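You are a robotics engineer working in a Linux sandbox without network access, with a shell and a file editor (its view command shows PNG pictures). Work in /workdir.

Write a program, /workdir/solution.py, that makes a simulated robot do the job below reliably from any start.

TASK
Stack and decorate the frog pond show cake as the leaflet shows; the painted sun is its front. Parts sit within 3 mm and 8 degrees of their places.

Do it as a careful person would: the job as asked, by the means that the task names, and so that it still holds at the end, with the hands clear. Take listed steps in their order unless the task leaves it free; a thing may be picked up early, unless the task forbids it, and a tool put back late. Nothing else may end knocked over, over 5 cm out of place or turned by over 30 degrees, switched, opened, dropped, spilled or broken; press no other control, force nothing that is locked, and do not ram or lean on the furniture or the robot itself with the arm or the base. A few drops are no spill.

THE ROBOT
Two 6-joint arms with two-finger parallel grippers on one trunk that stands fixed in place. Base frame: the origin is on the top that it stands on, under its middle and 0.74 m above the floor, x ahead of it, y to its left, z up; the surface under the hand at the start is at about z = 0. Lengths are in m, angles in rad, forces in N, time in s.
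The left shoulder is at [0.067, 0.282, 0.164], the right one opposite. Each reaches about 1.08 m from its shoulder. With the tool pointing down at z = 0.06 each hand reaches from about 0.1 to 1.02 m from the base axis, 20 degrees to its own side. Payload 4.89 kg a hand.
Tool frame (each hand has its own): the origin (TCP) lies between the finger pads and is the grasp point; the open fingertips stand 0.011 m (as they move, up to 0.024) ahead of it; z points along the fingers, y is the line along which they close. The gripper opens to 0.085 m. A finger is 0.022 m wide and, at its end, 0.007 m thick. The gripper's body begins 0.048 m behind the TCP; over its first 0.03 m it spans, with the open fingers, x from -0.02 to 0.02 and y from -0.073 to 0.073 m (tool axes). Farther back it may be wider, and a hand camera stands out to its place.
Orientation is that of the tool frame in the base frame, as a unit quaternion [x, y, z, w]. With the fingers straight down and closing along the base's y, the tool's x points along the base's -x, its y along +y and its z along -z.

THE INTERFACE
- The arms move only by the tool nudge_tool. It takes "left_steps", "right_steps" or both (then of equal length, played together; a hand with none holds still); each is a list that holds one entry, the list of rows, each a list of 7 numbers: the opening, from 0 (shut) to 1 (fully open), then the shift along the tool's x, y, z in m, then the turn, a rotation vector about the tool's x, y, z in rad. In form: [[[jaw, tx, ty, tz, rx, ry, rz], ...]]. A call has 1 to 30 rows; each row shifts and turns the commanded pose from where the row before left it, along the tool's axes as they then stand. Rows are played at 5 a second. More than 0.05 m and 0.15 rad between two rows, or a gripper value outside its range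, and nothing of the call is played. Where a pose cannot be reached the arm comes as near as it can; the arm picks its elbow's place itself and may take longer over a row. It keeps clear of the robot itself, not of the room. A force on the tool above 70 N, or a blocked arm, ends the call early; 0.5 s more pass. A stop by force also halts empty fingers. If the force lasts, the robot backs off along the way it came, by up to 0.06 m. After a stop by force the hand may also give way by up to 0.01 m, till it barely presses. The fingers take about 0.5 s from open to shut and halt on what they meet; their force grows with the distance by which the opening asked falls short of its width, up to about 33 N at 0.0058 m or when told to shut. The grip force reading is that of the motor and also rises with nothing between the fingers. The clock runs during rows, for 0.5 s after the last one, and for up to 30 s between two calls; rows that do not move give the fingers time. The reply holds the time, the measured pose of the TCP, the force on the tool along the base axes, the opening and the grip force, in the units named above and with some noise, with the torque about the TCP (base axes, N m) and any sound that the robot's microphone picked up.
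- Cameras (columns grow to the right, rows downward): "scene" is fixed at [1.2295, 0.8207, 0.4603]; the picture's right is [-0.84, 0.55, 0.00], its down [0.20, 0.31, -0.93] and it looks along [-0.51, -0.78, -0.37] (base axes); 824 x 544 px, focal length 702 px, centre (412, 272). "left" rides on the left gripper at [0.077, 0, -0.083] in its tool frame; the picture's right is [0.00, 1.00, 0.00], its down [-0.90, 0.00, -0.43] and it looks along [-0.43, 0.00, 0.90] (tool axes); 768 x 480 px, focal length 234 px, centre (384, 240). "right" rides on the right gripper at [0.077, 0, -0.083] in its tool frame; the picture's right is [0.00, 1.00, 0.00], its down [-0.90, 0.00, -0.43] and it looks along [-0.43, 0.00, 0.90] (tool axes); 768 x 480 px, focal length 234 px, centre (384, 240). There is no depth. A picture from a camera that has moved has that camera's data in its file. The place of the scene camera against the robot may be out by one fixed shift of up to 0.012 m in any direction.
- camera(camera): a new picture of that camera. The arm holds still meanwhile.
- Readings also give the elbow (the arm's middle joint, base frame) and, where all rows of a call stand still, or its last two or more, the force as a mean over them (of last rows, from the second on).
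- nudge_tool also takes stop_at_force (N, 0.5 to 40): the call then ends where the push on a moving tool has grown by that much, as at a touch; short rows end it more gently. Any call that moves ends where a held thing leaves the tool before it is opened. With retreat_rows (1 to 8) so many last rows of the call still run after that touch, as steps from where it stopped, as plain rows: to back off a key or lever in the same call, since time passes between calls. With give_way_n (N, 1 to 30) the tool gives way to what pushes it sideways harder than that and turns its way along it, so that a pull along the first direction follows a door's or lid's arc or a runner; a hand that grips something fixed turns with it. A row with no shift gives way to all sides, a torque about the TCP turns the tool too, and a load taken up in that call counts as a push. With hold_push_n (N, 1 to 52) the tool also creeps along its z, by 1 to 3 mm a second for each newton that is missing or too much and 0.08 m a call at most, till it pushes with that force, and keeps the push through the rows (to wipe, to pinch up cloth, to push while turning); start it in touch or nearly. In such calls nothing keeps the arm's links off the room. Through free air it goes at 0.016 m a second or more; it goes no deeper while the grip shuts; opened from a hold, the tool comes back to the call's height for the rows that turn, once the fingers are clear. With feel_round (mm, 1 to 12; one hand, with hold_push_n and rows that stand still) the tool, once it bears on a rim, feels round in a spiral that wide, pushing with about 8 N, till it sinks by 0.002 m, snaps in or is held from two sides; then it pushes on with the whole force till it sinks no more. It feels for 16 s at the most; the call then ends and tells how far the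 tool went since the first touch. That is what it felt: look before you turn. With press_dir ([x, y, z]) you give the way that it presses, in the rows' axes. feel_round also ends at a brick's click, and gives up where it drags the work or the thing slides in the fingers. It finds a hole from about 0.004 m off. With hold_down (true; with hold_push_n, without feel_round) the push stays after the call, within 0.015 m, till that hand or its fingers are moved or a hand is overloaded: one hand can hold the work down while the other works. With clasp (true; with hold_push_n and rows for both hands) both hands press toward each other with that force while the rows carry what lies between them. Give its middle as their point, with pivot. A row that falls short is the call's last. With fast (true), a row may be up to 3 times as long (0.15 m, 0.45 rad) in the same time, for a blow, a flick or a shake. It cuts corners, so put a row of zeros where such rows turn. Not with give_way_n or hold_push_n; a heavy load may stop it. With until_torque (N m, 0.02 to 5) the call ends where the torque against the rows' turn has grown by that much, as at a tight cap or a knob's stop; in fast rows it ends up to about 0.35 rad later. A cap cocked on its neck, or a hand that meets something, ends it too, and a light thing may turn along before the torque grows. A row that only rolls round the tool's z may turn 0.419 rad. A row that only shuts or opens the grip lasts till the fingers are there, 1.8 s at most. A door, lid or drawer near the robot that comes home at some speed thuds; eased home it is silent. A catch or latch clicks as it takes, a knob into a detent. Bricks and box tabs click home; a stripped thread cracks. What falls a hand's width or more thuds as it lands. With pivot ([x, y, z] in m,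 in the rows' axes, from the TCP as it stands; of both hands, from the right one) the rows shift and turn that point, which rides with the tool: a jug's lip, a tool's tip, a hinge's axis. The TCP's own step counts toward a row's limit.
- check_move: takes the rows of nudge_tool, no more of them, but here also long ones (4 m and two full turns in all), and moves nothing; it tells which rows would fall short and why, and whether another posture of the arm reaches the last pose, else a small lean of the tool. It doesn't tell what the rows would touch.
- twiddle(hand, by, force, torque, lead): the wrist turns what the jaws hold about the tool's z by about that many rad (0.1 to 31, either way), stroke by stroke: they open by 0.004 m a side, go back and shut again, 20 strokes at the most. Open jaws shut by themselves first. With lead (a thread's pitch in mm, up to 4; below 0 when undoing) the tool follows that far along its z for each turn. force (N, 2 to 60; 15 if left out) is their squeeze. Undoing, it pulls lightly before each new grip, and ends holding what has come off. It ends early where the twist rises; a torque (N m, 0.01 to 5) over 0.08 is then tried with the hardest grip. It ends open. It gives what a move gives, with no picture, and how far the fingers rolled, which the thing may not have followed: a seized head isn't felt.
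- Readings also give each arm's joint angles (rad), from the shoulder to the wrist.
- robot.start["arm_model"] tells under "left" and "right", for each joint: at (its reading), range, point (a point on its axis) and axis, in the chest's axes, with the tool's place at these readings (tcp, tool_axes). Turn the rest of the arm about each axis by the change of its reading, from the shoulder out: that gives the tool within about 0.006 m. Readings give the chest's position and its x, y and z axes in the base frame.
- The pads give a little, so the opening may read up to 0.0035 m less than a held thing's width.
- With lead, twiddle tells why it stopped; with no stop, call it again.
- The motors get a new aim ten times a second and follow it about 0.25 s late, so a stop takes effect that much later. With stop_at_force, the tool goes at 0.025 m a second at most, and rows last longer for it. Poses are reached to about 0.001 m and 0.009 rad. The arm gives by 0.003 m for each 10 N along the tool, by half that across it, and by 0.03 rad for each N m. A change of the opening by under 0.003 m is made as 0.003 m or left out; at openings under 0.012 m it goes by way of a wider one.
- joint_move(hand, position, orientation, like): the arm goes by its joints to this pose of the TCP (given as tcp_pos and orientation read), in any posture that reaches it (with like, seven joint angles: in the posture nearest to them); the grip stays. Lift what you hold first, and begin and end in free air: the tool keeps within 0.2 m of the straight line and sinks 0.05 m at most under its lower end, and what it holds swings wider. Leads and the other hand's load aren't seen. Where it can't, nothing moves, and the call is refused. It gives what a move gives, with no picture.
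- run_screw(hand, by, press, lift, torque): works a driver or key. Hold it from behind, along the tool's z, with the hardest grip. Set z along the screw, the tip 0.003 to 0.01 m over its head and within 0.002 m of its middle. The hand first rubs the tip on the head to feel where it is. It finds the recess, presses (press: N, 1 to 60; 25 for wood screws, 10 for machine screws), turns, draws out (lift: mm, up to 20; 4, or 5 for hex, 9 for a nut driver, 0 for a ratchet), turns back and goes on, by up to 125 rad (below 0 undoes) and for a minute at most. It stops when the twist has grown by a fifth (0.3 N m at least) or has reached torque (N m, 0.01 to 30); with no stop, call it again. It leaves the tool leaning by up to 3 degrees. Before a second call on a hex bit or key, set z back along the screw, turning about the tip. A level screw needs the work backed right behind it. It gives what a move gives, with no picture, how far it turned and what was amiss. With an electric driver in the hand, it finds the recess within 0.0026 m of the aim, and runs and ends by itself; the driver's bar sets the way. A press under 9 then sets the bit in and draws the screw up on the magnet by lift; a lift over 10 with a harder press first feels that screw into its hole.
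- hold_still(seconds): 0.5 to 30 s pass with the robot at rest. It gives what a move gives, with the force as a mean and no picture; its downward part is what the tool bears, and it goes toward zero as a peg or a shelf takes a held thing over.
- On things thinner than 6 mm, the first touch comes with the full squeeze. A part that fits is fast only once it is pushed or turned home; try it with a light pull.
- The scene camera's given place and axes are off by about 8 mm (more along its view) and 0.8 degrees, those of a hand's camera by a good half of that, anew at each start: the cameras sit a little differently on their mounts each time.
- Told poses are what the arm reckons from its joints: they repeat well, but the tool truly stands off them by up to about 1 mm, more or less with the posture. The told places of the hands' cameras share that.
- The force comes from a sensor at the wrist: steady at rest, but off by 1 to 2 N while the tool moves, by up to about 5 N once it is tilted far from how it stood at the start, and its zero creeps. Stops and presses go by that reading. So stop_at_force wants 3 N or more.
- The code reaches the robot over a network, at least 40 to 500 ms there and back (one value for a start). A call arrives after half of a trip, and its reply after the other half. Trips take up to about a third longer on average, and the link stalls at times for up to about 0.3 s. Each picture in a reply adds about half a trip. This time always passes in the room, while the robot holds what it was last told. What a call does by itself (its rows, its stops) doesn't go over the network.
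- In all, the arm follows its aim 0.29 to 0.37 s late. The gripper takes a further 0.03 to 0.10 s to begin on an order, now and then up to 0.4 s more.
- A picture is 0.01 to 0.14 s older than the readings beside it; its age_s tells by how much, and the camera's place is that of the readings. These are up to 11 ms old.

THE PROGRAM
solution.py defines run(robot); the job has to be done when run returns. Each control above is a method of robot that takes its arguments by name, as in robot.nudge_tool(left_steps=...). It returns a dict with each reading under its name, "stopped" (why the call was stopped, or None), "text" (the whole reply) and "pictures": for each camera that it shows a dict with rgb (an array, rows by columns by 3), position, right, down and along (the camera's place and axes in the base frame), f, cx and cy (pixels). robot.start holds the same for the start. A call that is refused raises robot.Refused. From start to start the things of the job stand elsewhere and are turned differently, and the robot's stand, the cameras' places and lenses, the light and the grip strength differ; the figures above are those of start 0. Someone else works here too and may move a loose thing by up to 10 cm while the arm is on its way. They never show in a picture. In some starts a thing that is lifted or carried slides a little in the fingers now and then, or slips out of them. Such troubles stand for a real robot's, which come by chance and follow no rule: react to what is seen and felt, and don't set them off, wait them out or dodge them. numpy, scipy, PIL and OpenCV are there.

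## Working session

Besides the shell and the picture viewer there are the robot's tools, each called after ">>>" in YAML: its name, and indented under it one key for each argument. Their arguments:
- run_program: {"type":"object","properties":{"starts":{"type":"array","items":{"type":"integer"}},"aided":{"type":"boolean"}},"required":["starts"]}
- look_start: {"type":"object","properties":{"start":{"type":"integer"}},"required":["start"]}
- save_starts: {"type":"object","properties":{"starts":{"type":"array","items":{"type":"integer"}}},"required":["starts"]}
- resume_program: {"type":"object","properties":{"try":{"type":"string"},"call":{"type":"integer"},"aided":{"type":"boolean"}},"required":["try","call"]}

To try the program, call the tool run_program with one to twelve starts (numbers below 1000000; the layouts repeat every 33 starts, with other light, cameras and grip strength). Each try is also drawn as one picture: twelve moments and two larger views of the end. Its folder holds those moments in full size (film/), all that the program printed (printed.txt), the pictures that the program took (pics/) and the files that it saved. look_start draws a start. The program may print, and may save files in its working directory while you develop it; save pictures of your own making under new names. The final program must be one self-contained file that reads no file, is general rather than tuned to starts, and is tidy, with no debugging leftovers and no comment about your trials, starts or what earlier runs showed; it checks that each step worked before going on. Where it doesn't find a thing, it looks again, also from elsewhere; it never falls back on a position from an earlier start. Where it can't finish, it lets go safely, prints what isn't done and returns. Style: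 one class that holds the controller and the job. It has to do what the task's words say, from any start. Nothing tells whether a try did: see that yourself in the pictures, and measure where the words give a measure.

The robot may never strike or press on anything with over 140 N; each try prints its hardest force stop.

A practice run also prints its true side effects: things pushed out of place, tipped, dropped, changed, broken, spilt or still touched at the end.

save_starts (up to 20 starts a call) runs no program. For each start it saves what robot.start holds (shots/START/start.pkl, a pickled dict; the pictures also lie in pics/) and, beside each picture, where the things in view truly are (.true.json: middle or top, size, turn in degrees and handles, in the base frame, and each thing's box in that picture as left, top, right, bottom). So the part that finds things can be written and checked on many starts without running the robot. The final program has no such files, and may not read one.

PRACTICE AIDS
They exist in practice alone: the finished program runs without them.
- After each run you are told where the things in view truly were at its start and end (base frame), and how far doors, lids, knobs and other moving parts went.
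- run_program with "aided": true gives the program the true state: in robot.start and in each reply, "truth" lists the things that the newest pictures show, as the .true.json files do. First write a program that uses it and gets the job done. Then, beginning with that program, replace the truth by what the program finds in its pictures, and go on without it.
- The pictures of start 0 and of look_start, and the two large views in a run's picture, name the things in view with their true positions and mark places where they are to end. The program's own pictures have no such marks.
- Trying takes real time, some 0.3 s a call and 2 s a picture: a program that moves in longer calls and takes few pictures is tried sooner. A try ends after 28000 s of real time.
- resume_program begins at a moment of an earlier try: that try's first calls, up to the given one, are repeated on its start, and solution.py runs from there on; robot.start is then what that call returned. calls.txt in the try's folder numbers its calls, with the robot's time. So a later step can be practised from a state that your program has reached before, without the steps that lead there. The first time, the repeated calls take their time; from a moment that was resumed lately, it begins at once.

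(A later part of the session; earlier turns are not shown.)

```bash
cd /workdir/dev; cat src/50_parts.py src/60_motion.py
```

```text
# ---------------------------------------------------------------- finding parts

WINDOW, FINE = 64, 3


def lens(view):
    return np.array([[view.f, 0, view.centre[0]], [0, view.f, view.centre[1]], [0, 0, 1]])


def telling(view, shape, step, colours, bodies, middle=None):
    """Per colour, the pixels (every `step`th) where known solids neither show it nor hide `middle`."""
    origin = view.frame[:3, 3]
    rows, columns = np.mgrid[step // 2:shape[0]:step, step // 2:shape[1]:step]
    rays = np.column_stack([columns.ravel(), rows.ravel(), np.ones(rows.size)])
    rays = rays @ (view.frame[:3, :3] @ np.linalg.inv(lens(view))).T
    rays /= np.linalg.norm(rays, axis=1, keepdims=True)
    depth = np.full(len(rays), np.inf)
    tells = np.tile([colour in ("green", "magenta", "crimson") for colour in colours], (len(rays), 1))
    for body in bodies:
        way = body.frame[:3, 3] - origin
        near = np.flatnonzero(way @ way - (rays @ way) ** 2 < (body.reach + 0.004) ** 2)
        if not len(near):
            continue
        distance = entry(body, origin, rays[near], 2 * MM)
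        first = distance < depth[near]
        hides = middle is not None and np.diff(
            distance_to(body, np.array([middle, middle + MM * unit(origin - middle)])))[0] < 0
        depth[near[first]] = distance[first]
        tells[near[first]] = [not hides and colour not in body.colours for colour in colours]
    return tells.reshape(*rows.shape, len(colours))


def shrunk(image):
    return cv2.resize(image, (WINDOW, WINDOW), interpolation=cv2.INTER_AREA).reshape(WINDOW, WINDOW, -1)


def window_on(view, middle, radius, colours, bodies):
    """A close-up from a view round a point: its camera, its colour mattes and where they count."""
    size, way = WINDOW * FINE, middle - view.frame[:3, 3]
    window = Record(frame=pose(view.frame[:3, 3], swing(view.frame[:3, 2], way) @ view.frame[:3, :3]),
                    f=size / 2 * np.linalg.norm(way) / radius, centre=np.full(2, (size - 1) / 2),
                    colours=colours)
    warp = lens(view) @ view.frame[:3, :3].T @ window.frame[:3, :3] @ np.linalg.inv(lens(window))
    colour, free, unclipped = (
        cv2.warpPerspective(image, warp, (size, size), flags=cv2.INTER_LINEAR | cv2.WARP_INVERSE_MAP)
        for image in (view.colour, view.free, view.unclipped))
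    window.seen = shrunk(np.dstack([matte(colour, name) for name in colours]))
    sound = shrunk(np.dstack([free & unclipped if name in ("white", "rose", "magenta") else free for name in colours]))
    window.counts = (telling(window, (size, size), FINE, colours, bodies, middle) & (sound > 0)).astype(np.float32)
    return window


def windows_on(views, middle, radius, colours, bodies, most=4):
    """Close-ups round a point from the nearest views that show it."""
    views = [view for view in views if shows(view, middle, reach=radius / 3)]
    views.sort(key=lambda view: np.linalg.norm(view.frame[:3, 3] - middle))
    return [window_on(view, middle, radius + 8 * MM, colours, bodies) for view in views[:most]]


def drawn(window, part_kind, frame, floor):
    """The mattes that a part would show in a window; what lies below `floor` is hidden."""
    image = np.zeros((WINDOW * FINE, WINDOW * FINE, len(window.colours)), np.uint8)
    points = carry(frame, part_kind.points)
    points[:, 2] = np.maximum(points[:, 2], floor)
    pixels = project(window, points)
    distances = np.linalg.norm(carry(frame, part_kind.middles) - window.frame[:3, 3], axis=1)
    for index in np.argsort(-distances):
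        _, colour, share = part_kind.shapes[index]
        paint(image, pixels[part_kind.spans[index]], [255 * share * (name == colour) for name in window.colours])
    return shrunk(image) * np.float32(1 / 255)


def likeness(windows, part_kind, frame, floor=-1.0):
    """How well a part explains the windows (0 to 1), and how many views' worth of it can be judged."""
    common = either = judged = 0.0
    for window in windows:
        model = drawn(window, part_kind, frame, floor)
        near = cv2.dilate(model.max(2), np.ones((9, 9)))[..., None] > 0.3
        common += (np.minimum(model, window.seen) * window.counts).sum()
        either += (np.maximum(model, window.seen * near) * window.counts).sum()
        judged += (model * window.counts).sum() / max(model.sum(), 1)
    return common / max(either, 1), judged


def freedom(shifts=(), turns=()):
    """Ways for a part to move, as rows of shift and turn; each is given as (direction, leeway)."""
    return np.array([np.append(axis * leeway, (0, 0, 0)) for axis, leeway in shifts]
                    + [np.append((0, 0, 0), axis * leeway) for axis, leeway in turns])


def fit_part(windows, part_kind, frame, ways, floor=-1.0, blurs=(3, 3, 2, 2, 1.2, 1.2, 1.2), pivot=None):
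    """Move a part's frame in the given ways until its drawing matches the windows."""
    pivot = carry(frame, part_kind.middle) if pivot is None else pivot
    probes = 0.6 * MM / (np.linalg.norm(ways[:, :3], axis=1)
                         + np.linalg.norm(ways[:, 3:], axis=1) * part_kind.radius / 2)

    def moved(amounts):
        change = amounts @ ways
        return pose(pivot + change[:3], turn(change[3:])) @ pose(-pivot) @ frame

    def misfit(amounts, blur):
        trial = moved(amounts)
        return np.concatenate([
            cv2.GaussianBlur((drawn(window, part_kind, trial, floor) - window.seen) * window.counts,
                             (0, 0), blur).ravel() for window in windows])

    amounts = np.zeros(len(ways))
    for blur in blurs:
        here = misfit(amounts, blur)
        slopes = np.array([(misfit(amounts + step, blur) - misfit(amounts - step, blur)) / (2 * step.sum())
                           for step in np.diag(probes)])
        curvature = slopes @ slopes.T + np.eye(len(ways))
        step = np.linalg.solve(curvature, -slopes @ here - amounts)
        step /= max(1, np.abs(step / probes).max() / (4 * blur))
        amounts = min((amounts + step * size for size in (0.4, 1, 2)),
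                      key=lambda trial: (misfit(trial, blur) ** 2).sum() + trial @ trial)
    return moved(amounts)


def any_way(part_kind, frame, shift=0.02, rise=0.02, tilt=0.5):
    first, second, axis = frame[:3, :3].T
    turns = [(Z, 0.5), (unit(np.cross(axis, Z)), tilt)] if abs(axis[2]) < 0.9 else [(first, tilt), (second, tilt)]
    return freedom([(X, shift), (Y, shift), (Z, rise)], turns + [(axis, 0.5)] * (not part_kind.round))


def lowest(part_kind, frame):
    """The height at which a part touches what it rests on."""
    points = part_kind.balls[:, :3] if abs(frame[2, 2]) > 0.9 or abs(frame[2, 2]) < 0.1 else part_kind.points
    return carry(frame, points)[:, 2].min()


def attitudes(part_kind):
    """The ways in which a part may have come to rest."""
    spins = [np.eye(3)] if part_kind.round else [turn(Z * spin) for spin in np.arange(8) * np.pi / 4]
    return spins + [turn(Z * yaw) @ turn(Y * np.radians(tilt)) @ spin for tilt in part_kind.lying
                    for yaw in np.arange(1 if tilt == 180 else 8) * np.pi / 4 for spin in spins]


def recognise(views, point, kinds, bodies, ground, again=True):
    """The kind and frame of the part that best explains the views round a point, and how well."""
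    colours = tuple(dict.fromkeys(colour for part_kind in kinds for colour in part_kind.colours))
    witnesses = windows_on(views, point, max(part_kind.radius for part_kind in kinds) * 1.2, colours, bodies, 6)
    windows = witnesses[:3]
    if not windows:
        return None
    floor, ray = ground(point), unit(point - windows[0].frame[:3, 3])
    results = []
    for part_kind in kinds:
        def resting(rotation, depth=0.0):
            frame = pose(point - part_kind.seen_at * rotation[:, 2], rotation)
            return shifted(frame, ray * (floor - depth - lowest(part_kind, frame)) / min(ray[2], -0.4))

        guesses = [resting(rotation) for rotation in attitudes(part_kind)]
        guesses += [resting(guess[:3, :3], part_kind.peg) for guess in guesses if floor > 0.02 and guess[2, 2] > 0.99]
        guesses.sort(key=lambda guess: -likeness(windows, part_kind, guess, floor)[0] - 0.3 * (abs(guess[2, 2]) > 0.99))
        for guess in guesses[:6 if part_kind.round else 16]:
            ways = any_way(part_kind, guess, rise=0.002, tilt=0.1)
            frame = fit_part(windows, part_kind, guess, ways, floor, (3, 3, 2, 1.2))
            score, judged = likeness(witnesses, part_kind, frame, floor)
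            score = score * min(judged / 0.6, 1) + min(part_kind.doubt / 2, 0.1) * (frame[2, 2] > 0.98)
            results.append(Record(kind=part_kind, frame=frame, score=score))
    best = max(results, key=lambda result: result.score)
    centre = carry(best.frame, Z * best.kind.seen_at)
    if again and best.score > 0.3 and (abs(ground(centre) - floor) > 0.004 or np.linalg.norm(centre - point) > 0.012):
        return recognise(views, centre, kinds, bodies, ground, again=False)
    return best


def blobs(views, colour, bodies):
    """Points where a colour shows that known solids do not explain, the surest first."""
    masks = []
    for view in views:
        tells = telling(view, view.free.shape, 3, (colour, "table"), bodies).all(2).astype(np.uint8)
        tells = cv2.erode(cv2.resize(tells, view.free.shape[::-1], interpolation=cv2.INTER_NEAREST), np.ones((3, 3)))
        masks.append(((tells & view.free) > 0, opened(matte(view.colour, colour) * view.unclipped > 0.5, 3)))
    heights = np.arange(0.004, 0.1, 0.003)
    found = []
    for view, (tells, shown) in zip(views, masks):
        _, _, stats, centres = cv2.connectedComponentsWithStats((tells & shown).astype(np.uint8))
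        for area, centre in zip(stats[1:, 4], centres[1:]):
            ray = sight(view, centre)
            if ray[2] > -0.35:
                continue
            reach = min(view.frame[2, 3] / -ray[2], *(entry(body, view.frame[:3, 3], ray[None], 0)[0] for body in bodies))
            distances = reach + heights / ray[2]
            size = area * (distances[5] / view.f) ** 2 * (ray @ view.frame[:3, 2]) ** 3
            if size < 50 * MM ** 2:
                continue
            points = view.frame[:3, 3] + np.outer(distances, ray)
            votes = -0.6 * heights - 2.0 * np.abs(heights - 0.025)
            for other, (other_tells, other_shown) in zip(views, masks):
                if other is not view:
                    pixels = project(other, points)[:, ::-1].T
                    counts, agrees = (ndimage.map_coordinates(mask.view(np.uint8), pixels, order=0)
                                      for mask in (other_tells, other_shown))
                    votes = votes + counts * (1.5 * agrees - 0.5)
            votes = ndimage.gaussian_filter1d(votes, 1.5, mode="nearest")
            found.append((votes.max() + size / 0.0005, points[votes.argmax()]))
    return [point for weight, point in sorted(found, key=lambda item: -item[0]) if weight > -0.2]


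# ---------------------------------------------------------------- the controller

HOVER, LIFT, PICK_GAP, RELEASE_GAP = 0.04, 0.04, 0.012, 0.007


class Setback(Exception):
    """A step did not work out."""


class CakeBuilder:
    """Drives both arms through the leaflet's steps."""

    def __init__(self, robot):
        self.robot = robot
        self.reading = robot.start
        self.opening = {hand: OPEN for hand in HANDS}
        self.mount = {hand: np.eye(4) for hand in HANDS}
        self.offset = {hand: np.zeros(3) for hand in HANDS}
        self.held = {hand: None for hand in HANDS}
        self.cake = self.table = self.leaflet = None
        self.boards, self.parts = [], []
        self.marks = CAKE_HOLES
        self.last_seen = self.picked_at = None
        self.unseen = 0

    # ------------------------------------------------------------ readings

    def tool(self, hand):
        return pose(self.reading[hand + "_tcp_pos"] + self.offset[hand],
                    Rotation.from_quat(self.reading[hand + "_orientation"]).as_matrix())

    def gap(self, hand):
        return self.reading[hand + "_finger_gap"]

    def force(self, hand):
        return np.array(self.reading.get(hand + "_mean force", self.reading[hand + "_force"]))

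    def look(self, hand):
        """A new view from a hand's camera, with the gripper masked out."""
        view = view_of(self.robot.camera(camera=hand)["pictures"][hand])
        view.told = shifted(view.told, self.offset[hand])
        view.frame = view.told @ self.mount[hand]
        for block in gripper_blocks(self.gap(hand))[:9]:
            paint(view.free, project(view, carry(self.tool(hand), block_points(block, False))), 0)
        view.free = cv2.erode(view.free, np.ones((5, 5)))
        return view

    # ------------------------------------------------------------ the model of the table

    def barriers(self):
        """The wall at the table's right end, and the leaflet with its stand."""
        if self.leaflet is None:
            return []
        foot, width, height = self.leaflet.frame, LEAFLET_SIZE[0] / 2 + self.leaflet.doubt, LEAFLET_SIZE[1] / 2
        sheet = foot @ pose(rotation=turn(-Y * LEAFLET_LEAN)) @ pose((0, 0, height))
        return [solid(self.table.frame @ pose((-self.table.half[0] - 0.1, 0, 0.5)), (0.1, 1.2, 1.0), ALL_COLOURS),
                solid(sheet, (0.004, width, height), ALL_COLOURS),
                solid(foot @ pose((-0.098, 0, 0)), (0.098, width, 0.004), ALL_COLOURS),
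                solid(foot @ pose((-0.135, 0, 0.075)), (0.045, 0.135, 0.075), ALL_COLOURS)]

    def supports(self):
        """The table, the cake and the boards, each with the colours it may be mistaken for."""
        if self.leaflet is None:
            return []

        def slab(frame, half, top, thickness, colours=(), at=(0, 0)):
            return solid(frame @ pose((*at, top - thickness / 2)), (*half, thickness / 2), colours)

        cake = self.cake.frame
        bodies = [slab(self.table.frame, self.table.half - 0.014, 0, 0.1),
                  slab(cake, [DRUM_RADIUS], 0.01 - CAKE_TOP, 0.01, ("white", "teal")),
                  slab(cake, [CAKE_RADIUS + 0.002], -0.0004, CAKE_TOP, ALL_COLOURS),
                  slab(cake, [CAKE_RADIUS - 0.008], -0.0002, 0.02, ("teal",))]
        bodies += [slab(cake, [radius], 0, 0.02, ("green", "yellow", "teal"), (x, y)) for x, y, _, radius in BANK]
        for board in self.boards:
            bodies += [slab(board.frame, board.half, -0.0002, board.frame[2, 3], ("brown", "yellow")),
                       slab(board.frame, np.subtract(board.half, 0.004), 0, 0.02, ("yellow",))]
        return bodies

    def bodies(self, *without):
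        """All solids but those of the parts named and of the parts in hand."""
        left_out = [id(part) for part in (*without, *self.held.values())]
        return self.barriers() + self.supports() + [
            body for part in self.parts if id(part) not in left_out for body in hull_of(part.kind, part.frame)]

    def ground(self, point):
        """The height of the table, board, drum, cake or stacked tier under a point."""
        bodies = self.supports() + [body for part in self.parts if part.placed and not part.kind.bore
                                    for body in hull_of(part.kind, part.frame)]
        start = point + Z * 0.02
        return max(0.0, start[2] - min(entry(body, start, -Z[None], 0)[0] for body in bodies))

    def ground_of(self, part):
        return self.ground(carry(part.frame, Z * part.kind.seen_at))

    def hand_balls(self, opening, part_kind=None, in_hand=None):
        balls = gripper_balls(round(opening / MM))
        return np.vstack([balls, balls_at(in_hand, part_kind.balls)]) if part_kind else balls

    def present_balls(self, hand):
        """The gripper as it is, with what it holds, in the tool's frame."""
        part = self.held[hand]
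        return self.hand_balls(self.gap(hand), *((part.kind, part.in_hand) if part else ()))

    def crowding(self, hand, tools, balls, bodies, least=1.5 * MM):
        """A cost for how near the hand and arm come to solids in some poses; infinite if too near."""
        cost = 0.0
        for tool in tools:
            joints = joints_for(hand, tool)
            if joints is None:
                return np.inf
            near_hand = clearances(balls_at(tool, balls), bodies, least + 0.010)
            if near_hand.min() < least:
                return np.inf
            near_arm = clearances(arm_at(hand, joints)[1], bodies, 0.05)
            if near_arm.min() < ARM_CLEARANCE:
                return np.inf
            cost = max(cost, ((1 - near_hand / (least + 0.010)) ** 2).sum() + ((1 - near_arm / 0.05) ** 2).sum()
                       + strain(joints))
        return cost

    # ------------------------------------------------------------ moving

    def play(self, hand, poses, still=2, **options):
        """Move the tool through poses, then stand for some rows; returns why it stopped, if it did."""
        poses = list(poses)
        while True:
            here, rows = self.tool(hand), []
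            while poses and len(rows) < 30 - still:
                steps = line(here, poses[0])
                change, here = inverse(here) @ steps[0], steps[0]
                rows.append([*change[:3, 3], *turn_of(change[:3, :3])])
                if len(steps) == 1:
                    poses.pop(0)
            rows += [[0] * 6] * (0 if poses else still)
            jaw = min(self.opening[hand] / OPEN, 1)
            try:
                self.reading = self.robot.nudge_tool(
                    **{hand + "_steps": [[[float(value) for value in (jaw, *row)] for row in rows]]}, **options)
            except self.robot.Refused as refusal:
                raise Setback(f"a move was refused: {refusal}") from refusal
            if self.reading["stopped"] or not poses:
                return self.reading["stopped"]

    def move(self, hand, poses, **options):
        """Like play, where nothing is to be touched."""
        stopped = self.play(hand, poses, **options)
        if stopped:
            raise Setback(f"the {hand} hand was stopped: {stopped}")

    def shift(self, hand, way, step=0.012, **options):
        self.move(hand, line(self.tool(hand), shifted(self.tool(hand), way), step), **options)

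    def settle(self, hand, goal, tolerance=0.25 * MM):
        """Go straight to a pose near by, and take out what is left of the error."""
        for _ in range(3):
            error = inverse(self.tool(hand)) @ goal
            if np.linalg.norm(error[:3, 3]) < tolerance and np.linalg.norm(turn_of(error[:3, :3])) < 25 * tolerance:
                break
            self.move(hand, line(self.tool(hand), goal, 0.015))

    def set_opening(self, hand, opening):
        self.opening[hand] = opening
        self.move(hand, [], still=4)

    def route(self, hand, origin, goal):
        """The lowest clear way between two poses, as a list of poses; None if there is none."""
        start, end = joints_for(hand, origin, slack=True), joints_for(hand, goal)
        if start is None or end is None:
            return None
        other = OTHER[hand]
        other_joints = joints_for(other, self.tool(other), slack=True)
        bodies = self.bodies() + arm_solids(other, other_joints)
        balls = self.present_balls(hand)

        def room(joints):
            tool, arm = arm_at(hand, joints)
            return tool, np.array([clearances(balls_at(tool, balls), bodies, 0.03).min(),
                                   clearances(arm, bodies, 0.03).min()])

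        ends = [room(start), room(end)]
        short = np.linalg.norm((ends[0][0] - ends[1][0])[:2, 3]) < 0.1
        for wanted in (0.028, ARM_CLEARANCE):
            for height in (0.0, 0.1, 0.16, 0.21, 0.26, 0.32, 0.38, 0.45)[2 * (not short):]:
                way = []
                for joints in joint_path([start, raised(hand, start, height), raised(hand, end, height), end]):
                    tool, free = room(joints)
                    needed = np.min([np.full(2, wanted)] + [
                        had + 0.15 * np.linalg.norm((tool - at)[:3, 3]) for at, had in ends], axis=0)
                    if (free < needed - MM).any() or not within_limits(joints, slack=True):
                        break
                    way.append(tool)
                else:
                    return thinned(ends[0][0], way[:-1] + [goal])
        return None

    def travel(self, hand, goal):
        """Go to a pose by a clear way, with the other arm out of it."""
        other = OTHER[hand]
        if np.linalg.norm((self.tool(other) - self.parking(other))[:3, 3]) > 0.03:
            self.follow(other, self.parking(other))
        self.follow(hand, goal)

    def follow(self, hand, goal):
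        here = self.tool(hand)
        for stops in ([], [shifted(here, Z * 0.1)], [shifted(goal, Z * 0.1)],
                      [shifted(here, Z * 0.18), shifted(goal, Z * 0.1)], [self.parking(hand)]):
            legs = [self.route(hand, *leg) for leg in zip([here] + stops, stops + [goal])]
            if all(legs):
                break
        else:
            raise Setback(f"the {hand} hand has no clear way")
        self.move(hand, sum(legs, []))
        if np.linalg.norm((self.tool(hand) - goal)[:3, 3]) > 0.01:
            raise Setback(f"the {hand} hand fell short")

    @staticmethod
    def parking(hand):
        return pose((0.4, 0.42, 0.42) if hand == "left" else (0.37, -0.28, 0.42), pointing_down(0))

    def vantage(self, hand, point, yaws=(0, 0.5, -0.5), tilt=np.zeros(3), distance=0.2):
        """A clear pose from which a hand's camera sees a point, or None."""
        balls, bodies = self.present_balls(hand), self.bodies()
        bearing = np.arctan2(point[1] - HANDS[hand] * 0.28, point[0])
        for extra in (0, 0.04, 0.08, 0.14):
            for forward in (0, 0.25, 0.5):
                for yaw in yaws:
                    rotation = turn(tilt - forward * level(bearing + np.pi / 2)) @ pointing_down(bearing + yaw)
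                    tool = pose(point - rotation @ (CAMERA_IN_TOOL + (distance + extra) * BEST_SIGHT), rotation)
                    if tool[2, 3] > 0.125 and self.crowding(hand, [tool], balls, bodies, 0.02) < 1.2:
                        return tool
        return None

    def look_at(self, hand, point, **options):
        """A list with a view of a point; empty if the hand can not get one."""
        tool = self.vantage(hand, np.asarray(point, float), **options)
        if tool is None:
            return []
        self.travel(hand, tool)
        return [self.look(hand)]
```

```bash
cd /workdir/dev; cat src/70_survey.py src/75_watch.py
```

```text
    # ------------------------------------------------------------ getting to know the table

    def rough_cake(self):
        """The cake's frame from the scene camera, or else from hands raised over the table."""
        frame = find_cake(view_of(self.robot.camera(camera="scene")["pictures"]["scene"]))
        for hand in HANDS:
            if frame is None:
                frame = find_cake(self.look(hand))
        if frame is None:
            raise Setback("the cake is not to be seen")
        return frame

    def overview(self, hand, shift):
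        """A view of the whole table from above the leaflet."""
        position = self.cake.frame[:3, 3] * (1, 0, 0) + (-0.17, HANDS[hand] * 0.15, 0.41) + shift
        self.travel(hand, pose(np.maximum(position, (0.4, -1, 0)), pointing_down(0)))
        return self.look(hand)

    def find_surroundings(self, views):
        """Place the table, with the wall at its right end, and the leaflet."""
        table = find_table(views)
        leaflets = list(filter(None, (find_leaflet(view, *table, self.cake.frame) for view in views))) if table else []
        if leaflets:
            self.table = Record(frame=table[0], half=table[1])
            self.leaflet = min(leaflets, key=lambda leaflet: leaflet.doubt)

    def cake_holes_in(self, views):
        """The cake's holes in those of some views that show the cake where the latest one does."""
        fits = [fit for fit in (cake_in(view, heading(self.cake.frame)) for view in views) if len(fit[1]) >= 6]
        if fits:
            self.cake.frame = pose((*fits[-1][0][:2, 3], CAKE_TOP), fits[-1][0][:3, :3])
        return [item for frame, found in fits if np.linalg.norm((frame - self.cake.frame)[:2, 3]) < 0.018 for item in found]

    def calibrate(self, hand, views):
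        """Find a camera's error on its mount from the cake's holes; returns these and more views."""
        known = self.cake.frame[:3, 3] if any(offset.any() for offset in self.offset.values()) else None
        angles = [(0, -0.3 * Y), (1.4, 0.2 * X), (-1.4, -0.2 * X)]
        for twist, tilt in angles:
            views = views + self.look_at(hand, self.cake.frame[:3, 3], yaws=(twist,), tilt=tilt, distance=0.17)
        views = views + self.look_round(hand)
        for twist, tilt in angles + [(0, 0.1 * X), (0.7, -0.2 * Y), (-0.7, -0.2 * Y), (1.8, -0.2 * Y)]:
            found = self.cake_holes_in(views)
            turns = [heading(view.told) for view, _, _ in found]
            if len(found) >= 40 and np.ptp(np.unwrap(turns)) > 1.5:
                mount, frame, miss = fit_mount(found, self.cake.frame)
                if miss < 0.35 and np.linalg.norm(turn_of(mount[:3, :3])) < 0.04:
                    break
                for view in views:
                    view.frame = view.told
            views = views + self.look_at(hand, self.cake.frame[:3, 3], yaws=(twist,), tilt=tilt, distance=0.17)
        else:
            raise Setback(f"the {hand} camera could not be calibrated")
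        agrees = known is not None and np.linalg.norm((known - frame[:3, 3])[:2]) < 0.005
        self.offset[hand] = known - frame[:3, 3] if agrees else Z * (CAKE_TOP - frame[2, 3])
        self.mount[hand], self.cake.frame = mount, shifted(frame, self.offset[hand])
        for view in views:
            view.told = shifted(view.told, self.offset[hand])
            view.frame = view.told @ mount
        return views

    def look_round(self, hand):
        return [view for point, yaws in self.lookouts(hand)[:3] for view in self.look_at(hand, point, yaws=yaws, distance=0.27)]

    def lookouts(self, hand):
        """Points of the table for a hand to look at, with the hand's turn for each."""
        side = HANDS[hand]
        spots = [(-0.14, 0.3, 0), (0.14, 0.3, 0), (0.2, 0.1, 1.2), (-0.17, 0.1, 1.2), (0.2, 0.36, -1.2),
                 (0, 0.42, 1.2), (-0.25, 0.38, 0.8), (0, 0.18, -1.2)]
        return [(self.cake.frame[:3, 3] * (1, 0, 0) + (x, side * y, 0.02),
                 (side * yaw, side * yaw + 0.6, side * yaw - 0.6, -side * yaw)) for x, y, yaw in spots]

    def survey(self):
        """Calibrate both cameras and find everything on the table."""
        for hand in HANDS:
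            tool = self.tool(hand)
            self.move(hand, [shifted(tool, Z * (0.42 - tool[2, 3]))], still=0)
        self.cake = Record(frame=self.rough_cake())
        views, overviews = [], []
        for hand in HANDS:
            own = []
            for shift in ((0, 0, 0), (-0.06, -0.08 * HANDS[hand], 0.03), (0.06, 0.08 * HANDS[hand], 0.03)):
                own.append(self.overview(hand, shift))
                if views:
                    break
                frame, found = cake_in(own[-1])
                if len(found) >= 3:
                    self.cake.frame = pose((*frame[:2, 3], CAKE_TOP), frame[:3, :3])
                    self.find_surroundings(own)
                if self.leaflet is not None:
                    break
            else:
                raise Setback("the table or the leaflet is not to be seen")
            views, overviews = views + self.calibrate(hand, own), overviews + own
            self.find_surroundings(overviews)
        if any(self.cake_strayed(view) for view in views):
            self.check_supports("right", self.look_at("right", self.cake.frame[:3, 3], distance=0.25))
            views = [view for view in views if not self.cake_strayed(view)]
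            views += self.look_round("right") + self.look_round("left")
        spots = [(hand, *spot) for hand in HANDS for spot in self.lookouts(hand)[3:]]
        for pattern in BOARDS:
            frame = find_board(views, pattern)
            for hand, point, yaws in spots:
                if frame is None:
                    views += self.look_at(hand, point, yaws=yaws, distance=0.27)
                    frame = find_board(views[-2:], pattern)
            if frame is not None:
                self.boards.append(Record(frame=frame, half=pattern.half, height=pattern.height, holes=pattern.holes))
        self.search(spots, views)

    def missing(self):
        """The kind of each part whose place is not known."""
        return [part_kind for part_kind, count in STOCK
                for _ in range(count - sum(part.kind is part_kind for part in self.parts))]

    def search(self, spots, views):
        """Find the missing parts in some views, looking closer at doubtful ones and on at further spots."""
        spots, checked = list(spots), []
        while True:
            self.discover(views)
            doubtful = [part for part in self.loose() if part.score < part.kind.sure and len(checked) < 8
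                        and all(np.linalg.norm(carry(part.frame, part.kind.middle) - point) > 0.03 for point in checked)]
            if doubtful:
                checked.append(carry(doubtful[0].frame, doubtful[0].kind.middle))
                for yaws in ((0.9, 0.4, 0), (-0.9, -0.4, 1.6)):
                    views = views + self.look_at(self.hands_for(checked[-1])[0], checked[-1], yaws=yaws, distance=0.19)
                self.forget(doubtful[0])
            elif self.missing() and spots:
                hand, point, yaws = min(spots, key=lambda spot: spot[0] != self.side_of(self.missing()[0]))
                spots = [spot for spot in spots if spot[1] is not point]
                views = views + self.look_at(hand, point, yaws=yaws, distance=0.27)
            else:
                break
        self.unseen = len(self.missing())

    def hands_for(self, point):
        """Both hands, the one on a point's side first."""
        return sorted(HANDS, key=lambda hand: -HANDS[hand] * point[1])

    def side_of(self, part_kind):
        """The hand on whose side a missing part is likelier: where it was last seen, or where its fellows are."""
        if self.last_seen is not None:
            return self.hands_for(self.last_seen)[0]
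        return self.hands_for(sum((part.frame[:3, 3] for part in self.parts if part.kind is part_kind), np.zeros(3)))[0]

    def search_again(self):
        """Look round the place where a part was last seen, then over the whole table."""
        point = self.cake.frame[:3, 3] if self.last_seen is None else self.last_seen
        hand = self.hands_for(point)[0]
        views = [view for yaws in ((0.6, 0, 1.2), (-0.9, -1.4, -0.4))
                 for view in self.look_at(hand, point, yaws=yaws, distance=0.27)]
        self.check_supports(hand, views[-1:])
        spots = [(hand, *spot) for hand in HANDS for spot in self.lookouts(hand)]
        self.search(sorted(spots, key=lambda spot: np.linalg.norm(spot[1] - point)),
                    [view for view in views if not self.cake_strayed(view)])

    def discover(self, views):
        """Add the missing parts that these views show, the clearest first."""
        unsure = []
        for colour in dict.fromkeys(colour for part_kind in self.missing() for colour in part_kind.signs):
            tried = []
            for point in blobs(views, colour, self.bodies()) if self.wanted(colour) else ():
                if self.wanted(colour) and self.in_the_open(point) and all(
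                        np.linalg.norm(point - other) > 0.01 for other in tried):
                    tried.append(point)
                    part = recognise(views, point, self.wanted(colour), self.bodies(), self.ground)
                    if part and part.score > part.kind.sure:
                        self.adopt(part)
                    elif part and part.score > part.kind.likeness:
                        unsure.append(part)
        for part in sorted(unsure, key=lambda part: -part.score / part.kind.sure):
            self.adopt(part)

    def wanted(self, colour):
        """The missing kinds that can be spotted by a colour."""
        return list({part_kind.name: part_kind for part_kind in self.missing() if colour in part_kind.signs}.values())

    def in_the_open(self, point):
        """Whether a point lies over the table and in nothing that is known."""
        return (min(distance_to(body, point) for body in self.bodies()) > MM
                and min(distance_to(body, point) for body in self.barriers()) > 0.012
                and (np.abs(carry(inverse(self.table.frame), point)[:2]) < self.table.half).all())

    def adopt(self, part):
        if any(part.kind is part_kind for part_kind in self.missing()) and self.in_the_open(
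                carry(part.frame, Z * part.kind.seen_at)):
            self.parts.append(Record(**vars(part), placed=False, rests=0, failures=dict.fromkeys(HANDS, 0)))

    # ------------------------------------------------------------ keeping track

    def loose(self):
        return [part for part in self.parts if not part.placed and all(part is not held for held in self.held.values())]

    def known(self, part):
        return any(part is other for other in self.parts)

    def forget(self, part):
        point = carry(part.frame, part.kind.middle)
        self.last_seen = np.append(point[:2], self.ground(point))
        self.parts = [other for other in self.parts if other is not part]

    def windows(self, part, views, frame=None):
        middle = carry(part.frame if frame is None else frame, part.kind.middle)
        return windows_on(views, middle, part.kind.radius, part.kind.colours, self.bodies(part))

    def cake_strayed(self, view):
        """Whether a view shows the pond where the cake should not be."""
        tells = telling(view, view.free.shape, 4, ("teal",), self.bodies())[..., 0] & (view.free[2::4, 2::4] > 0)
        stray = opened(tells & (matte(view.colour[2::4, 2::4], "teal") > 0.5), 3)
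        return stray.sum() * (4 * (view.frame[2, 3] - CAKE_TOP) / view.f) ** 2 > 400 * MM ** 2

    def move_cake(self, frame):
        """Note a new frame for the cake and for all that it bears."""
        change = frame @ inverse(self.cake.frame)
        for thing in [self.cake] + [part for part in self.parts if part.placed]:
            thing.frame = change @ thing.frame

    def find_cake_again(self, hand, view):
        """Find the cake in this view or, failing that, from straight above."""
        for attempt in range(4):
            frame, found = cake_in(view, heading(self.cake.frame), self.marks)
            if frame is not None and len(found) < 3:
                frame, found = max([(frame, found), cake_in(view, None, self.marks)], key=lambda fit: len(fit[1]) >= 4)
            if frame is not None and (attempt or len(found) >= 3):
                self.move_cake(pose((*frame[:2, 3], CAKE_TOP), (frame if len(found) >= 3 else self.cake.frame)[:3, :3]))
                if not self.cake_strayed(view) and (len(found) >= 3 or attempt == 3):
                    return
            self.shift(hand, Z * 0.02, still=0)
            view, = self.look_at(hand, self.cake.frame[:3, 3], distance=0.4 - 0.05 * attempt) or [self.look(hand)]
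        raise Setback("the cake is not to be seen")

    def check_supports(self, hand, views):
        """Place the cake and the boards anew where these views show them elsewhere."""
        for view in views:
            for board in self.boards:
                frame = find_board([view], board)
                if frame is not None and len(spot_holes([view], frame, board.holes, 2 * MM)) >= 4:
                    board.frame = frame
            if self.cake_strayed(view):
                self.find_cake_again(hand, view)

    def watch(self, hand):
        """A new view; whatever it shows to have been moved is looked for again."""
        view = self.look(hand)
        if self.cake_strayed(view):
            self.find_cake_again(hand, view)
        for part in self.loose():
            if np.linalg.norm((part.frame - view.frame)[:3, 3]) < 0.3:
                score, judged = likeness(self.windows(part, [view]), part.kind, part.frame, self.ground_of(part))
                if judged > 0.7 and score < 0.15:
                    self.forget(part)
        return view

    def refit(self, part, views):
        """Fit a known part to close views; False if they do not show it there."""
        part_kind = part.kind

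        def fitted(frame):
            windows, floor = self.windows(part, views, frame), self.ground(carry(frame, Z * part_kind.seen_at))
            if not windows:
                return 0, frame
            frame = fit_part(windows, part_kind, frame, any_way(part_kind, frame, rise=0.003, tilt=0.15), floor)
            score, judged = likeness(windows, part_kind, frame, floor)
            for tilt in np.radians((0, *part_kind.lying)):
                off = abs(angle_between(Z, frame[:3, 2]) - tilt)
                if off < 0.25 and (part_kind.round or not tilt):
                    rest = self.at_rest(part_kind, windows, frame, tilt, floor)
                    rest_score = likeness(windows, part_kind, rest, floor)[0]
                    if off < 0.09 or rest_score > score - part_kind.doubt:
                        score, frame = max(score, rest_score), rest
            return score * min(judged / 0.4, 1), frame

        score, frame = fitted(part.frame)
        if score < part_kind.sure + 0.1:
            guess = recognise(views, carry(frame, Z * part_kind.seen_at), [part_kind], self.bodies(part), self.ground)
            other = fitted(guess.frame) if guess else (0, None)
            if other[0] > score + 0.03:
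                score, frame = other
        if score < part_kind.likeness:
            return False
        part.score, part.frame = score, frame
        return part_kind is not MIDDLE_TIER or self.fit_tier(part, views)

    def at_rest(self, part_kind, windows, frame, tilt, floor):
        """The best fit of a part that rests at a given tilt, on the floor or in a hole in it."""
        point, axis = carry(frame, Z * part_kind.seen_at), frame[:3, 2]
        ray, lies = unit(point - windows[0].frame[:3, 3]), abs(np.cos(tilt)) < 0.9
        rotation = turn(Z * (np.arctan2(axis[1], axis[0]) if lies else heading(frame))) @ turn(Y * tilt)
        holes = [carry(base.frame, hole[:3]) for base in self.boards for hole in base.holes]
        holes += [carry(self.cake.frame, hole[:3]) for hole in CAKE_HOLES + CANDLE_HOLES + [FROG_HOLE, DOWEL_TOP]]
        ways = freedom([(X, 0.02), (Y, 0.02)], [(Z, 0.5)] * int(lies or not part_kind.round))
        fits = []
        for foot in [floor] + [floor - part_kind.peg] * int(floor > 0.02 and not tilt):
            start = pose(point - part_kind.seen_at * rotation[:, 2], rotation)
            start = shifted(start, ray * (foot - lowest(part_kind, start)) / min(ray[2], -0.4))
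            start = shifted(start, Z * (foot - lowest(part_kind, start)))
            fit = fit_part(windows, part_kind, start, ways, floor, (3, 2, 1.2, 1.2, 1.2))
            in_hole = np.linalg.norm(np.array(holes) - (*fit[:2, 3], floor), axis=1).min() < 4 * MM
            fits.append((likeness(windows, part_kind, fit, floor)[0] + 0.25 * (foot < floor and in_hole), fit))
        return max(fits, key=lambda item: item[0])[1]

    def fit_tier(self, part, views):
        """Place the middle tier exactly, and find its turn, by its candle holes."""
        fits = [fit_holes(views, spun(part.frame, yaw), TIER_HOLES, (0.006, 0.002), (0.01, 0.01, 0.0003, 0.3))
                for yaw in np.radians(range(0, 90, 10))]
        frame, found = max(fits, key=lambda fit: len(fit[1]))
        if len(found) >= 3:
            part.frame = frame
        return len(found) >= 3
```

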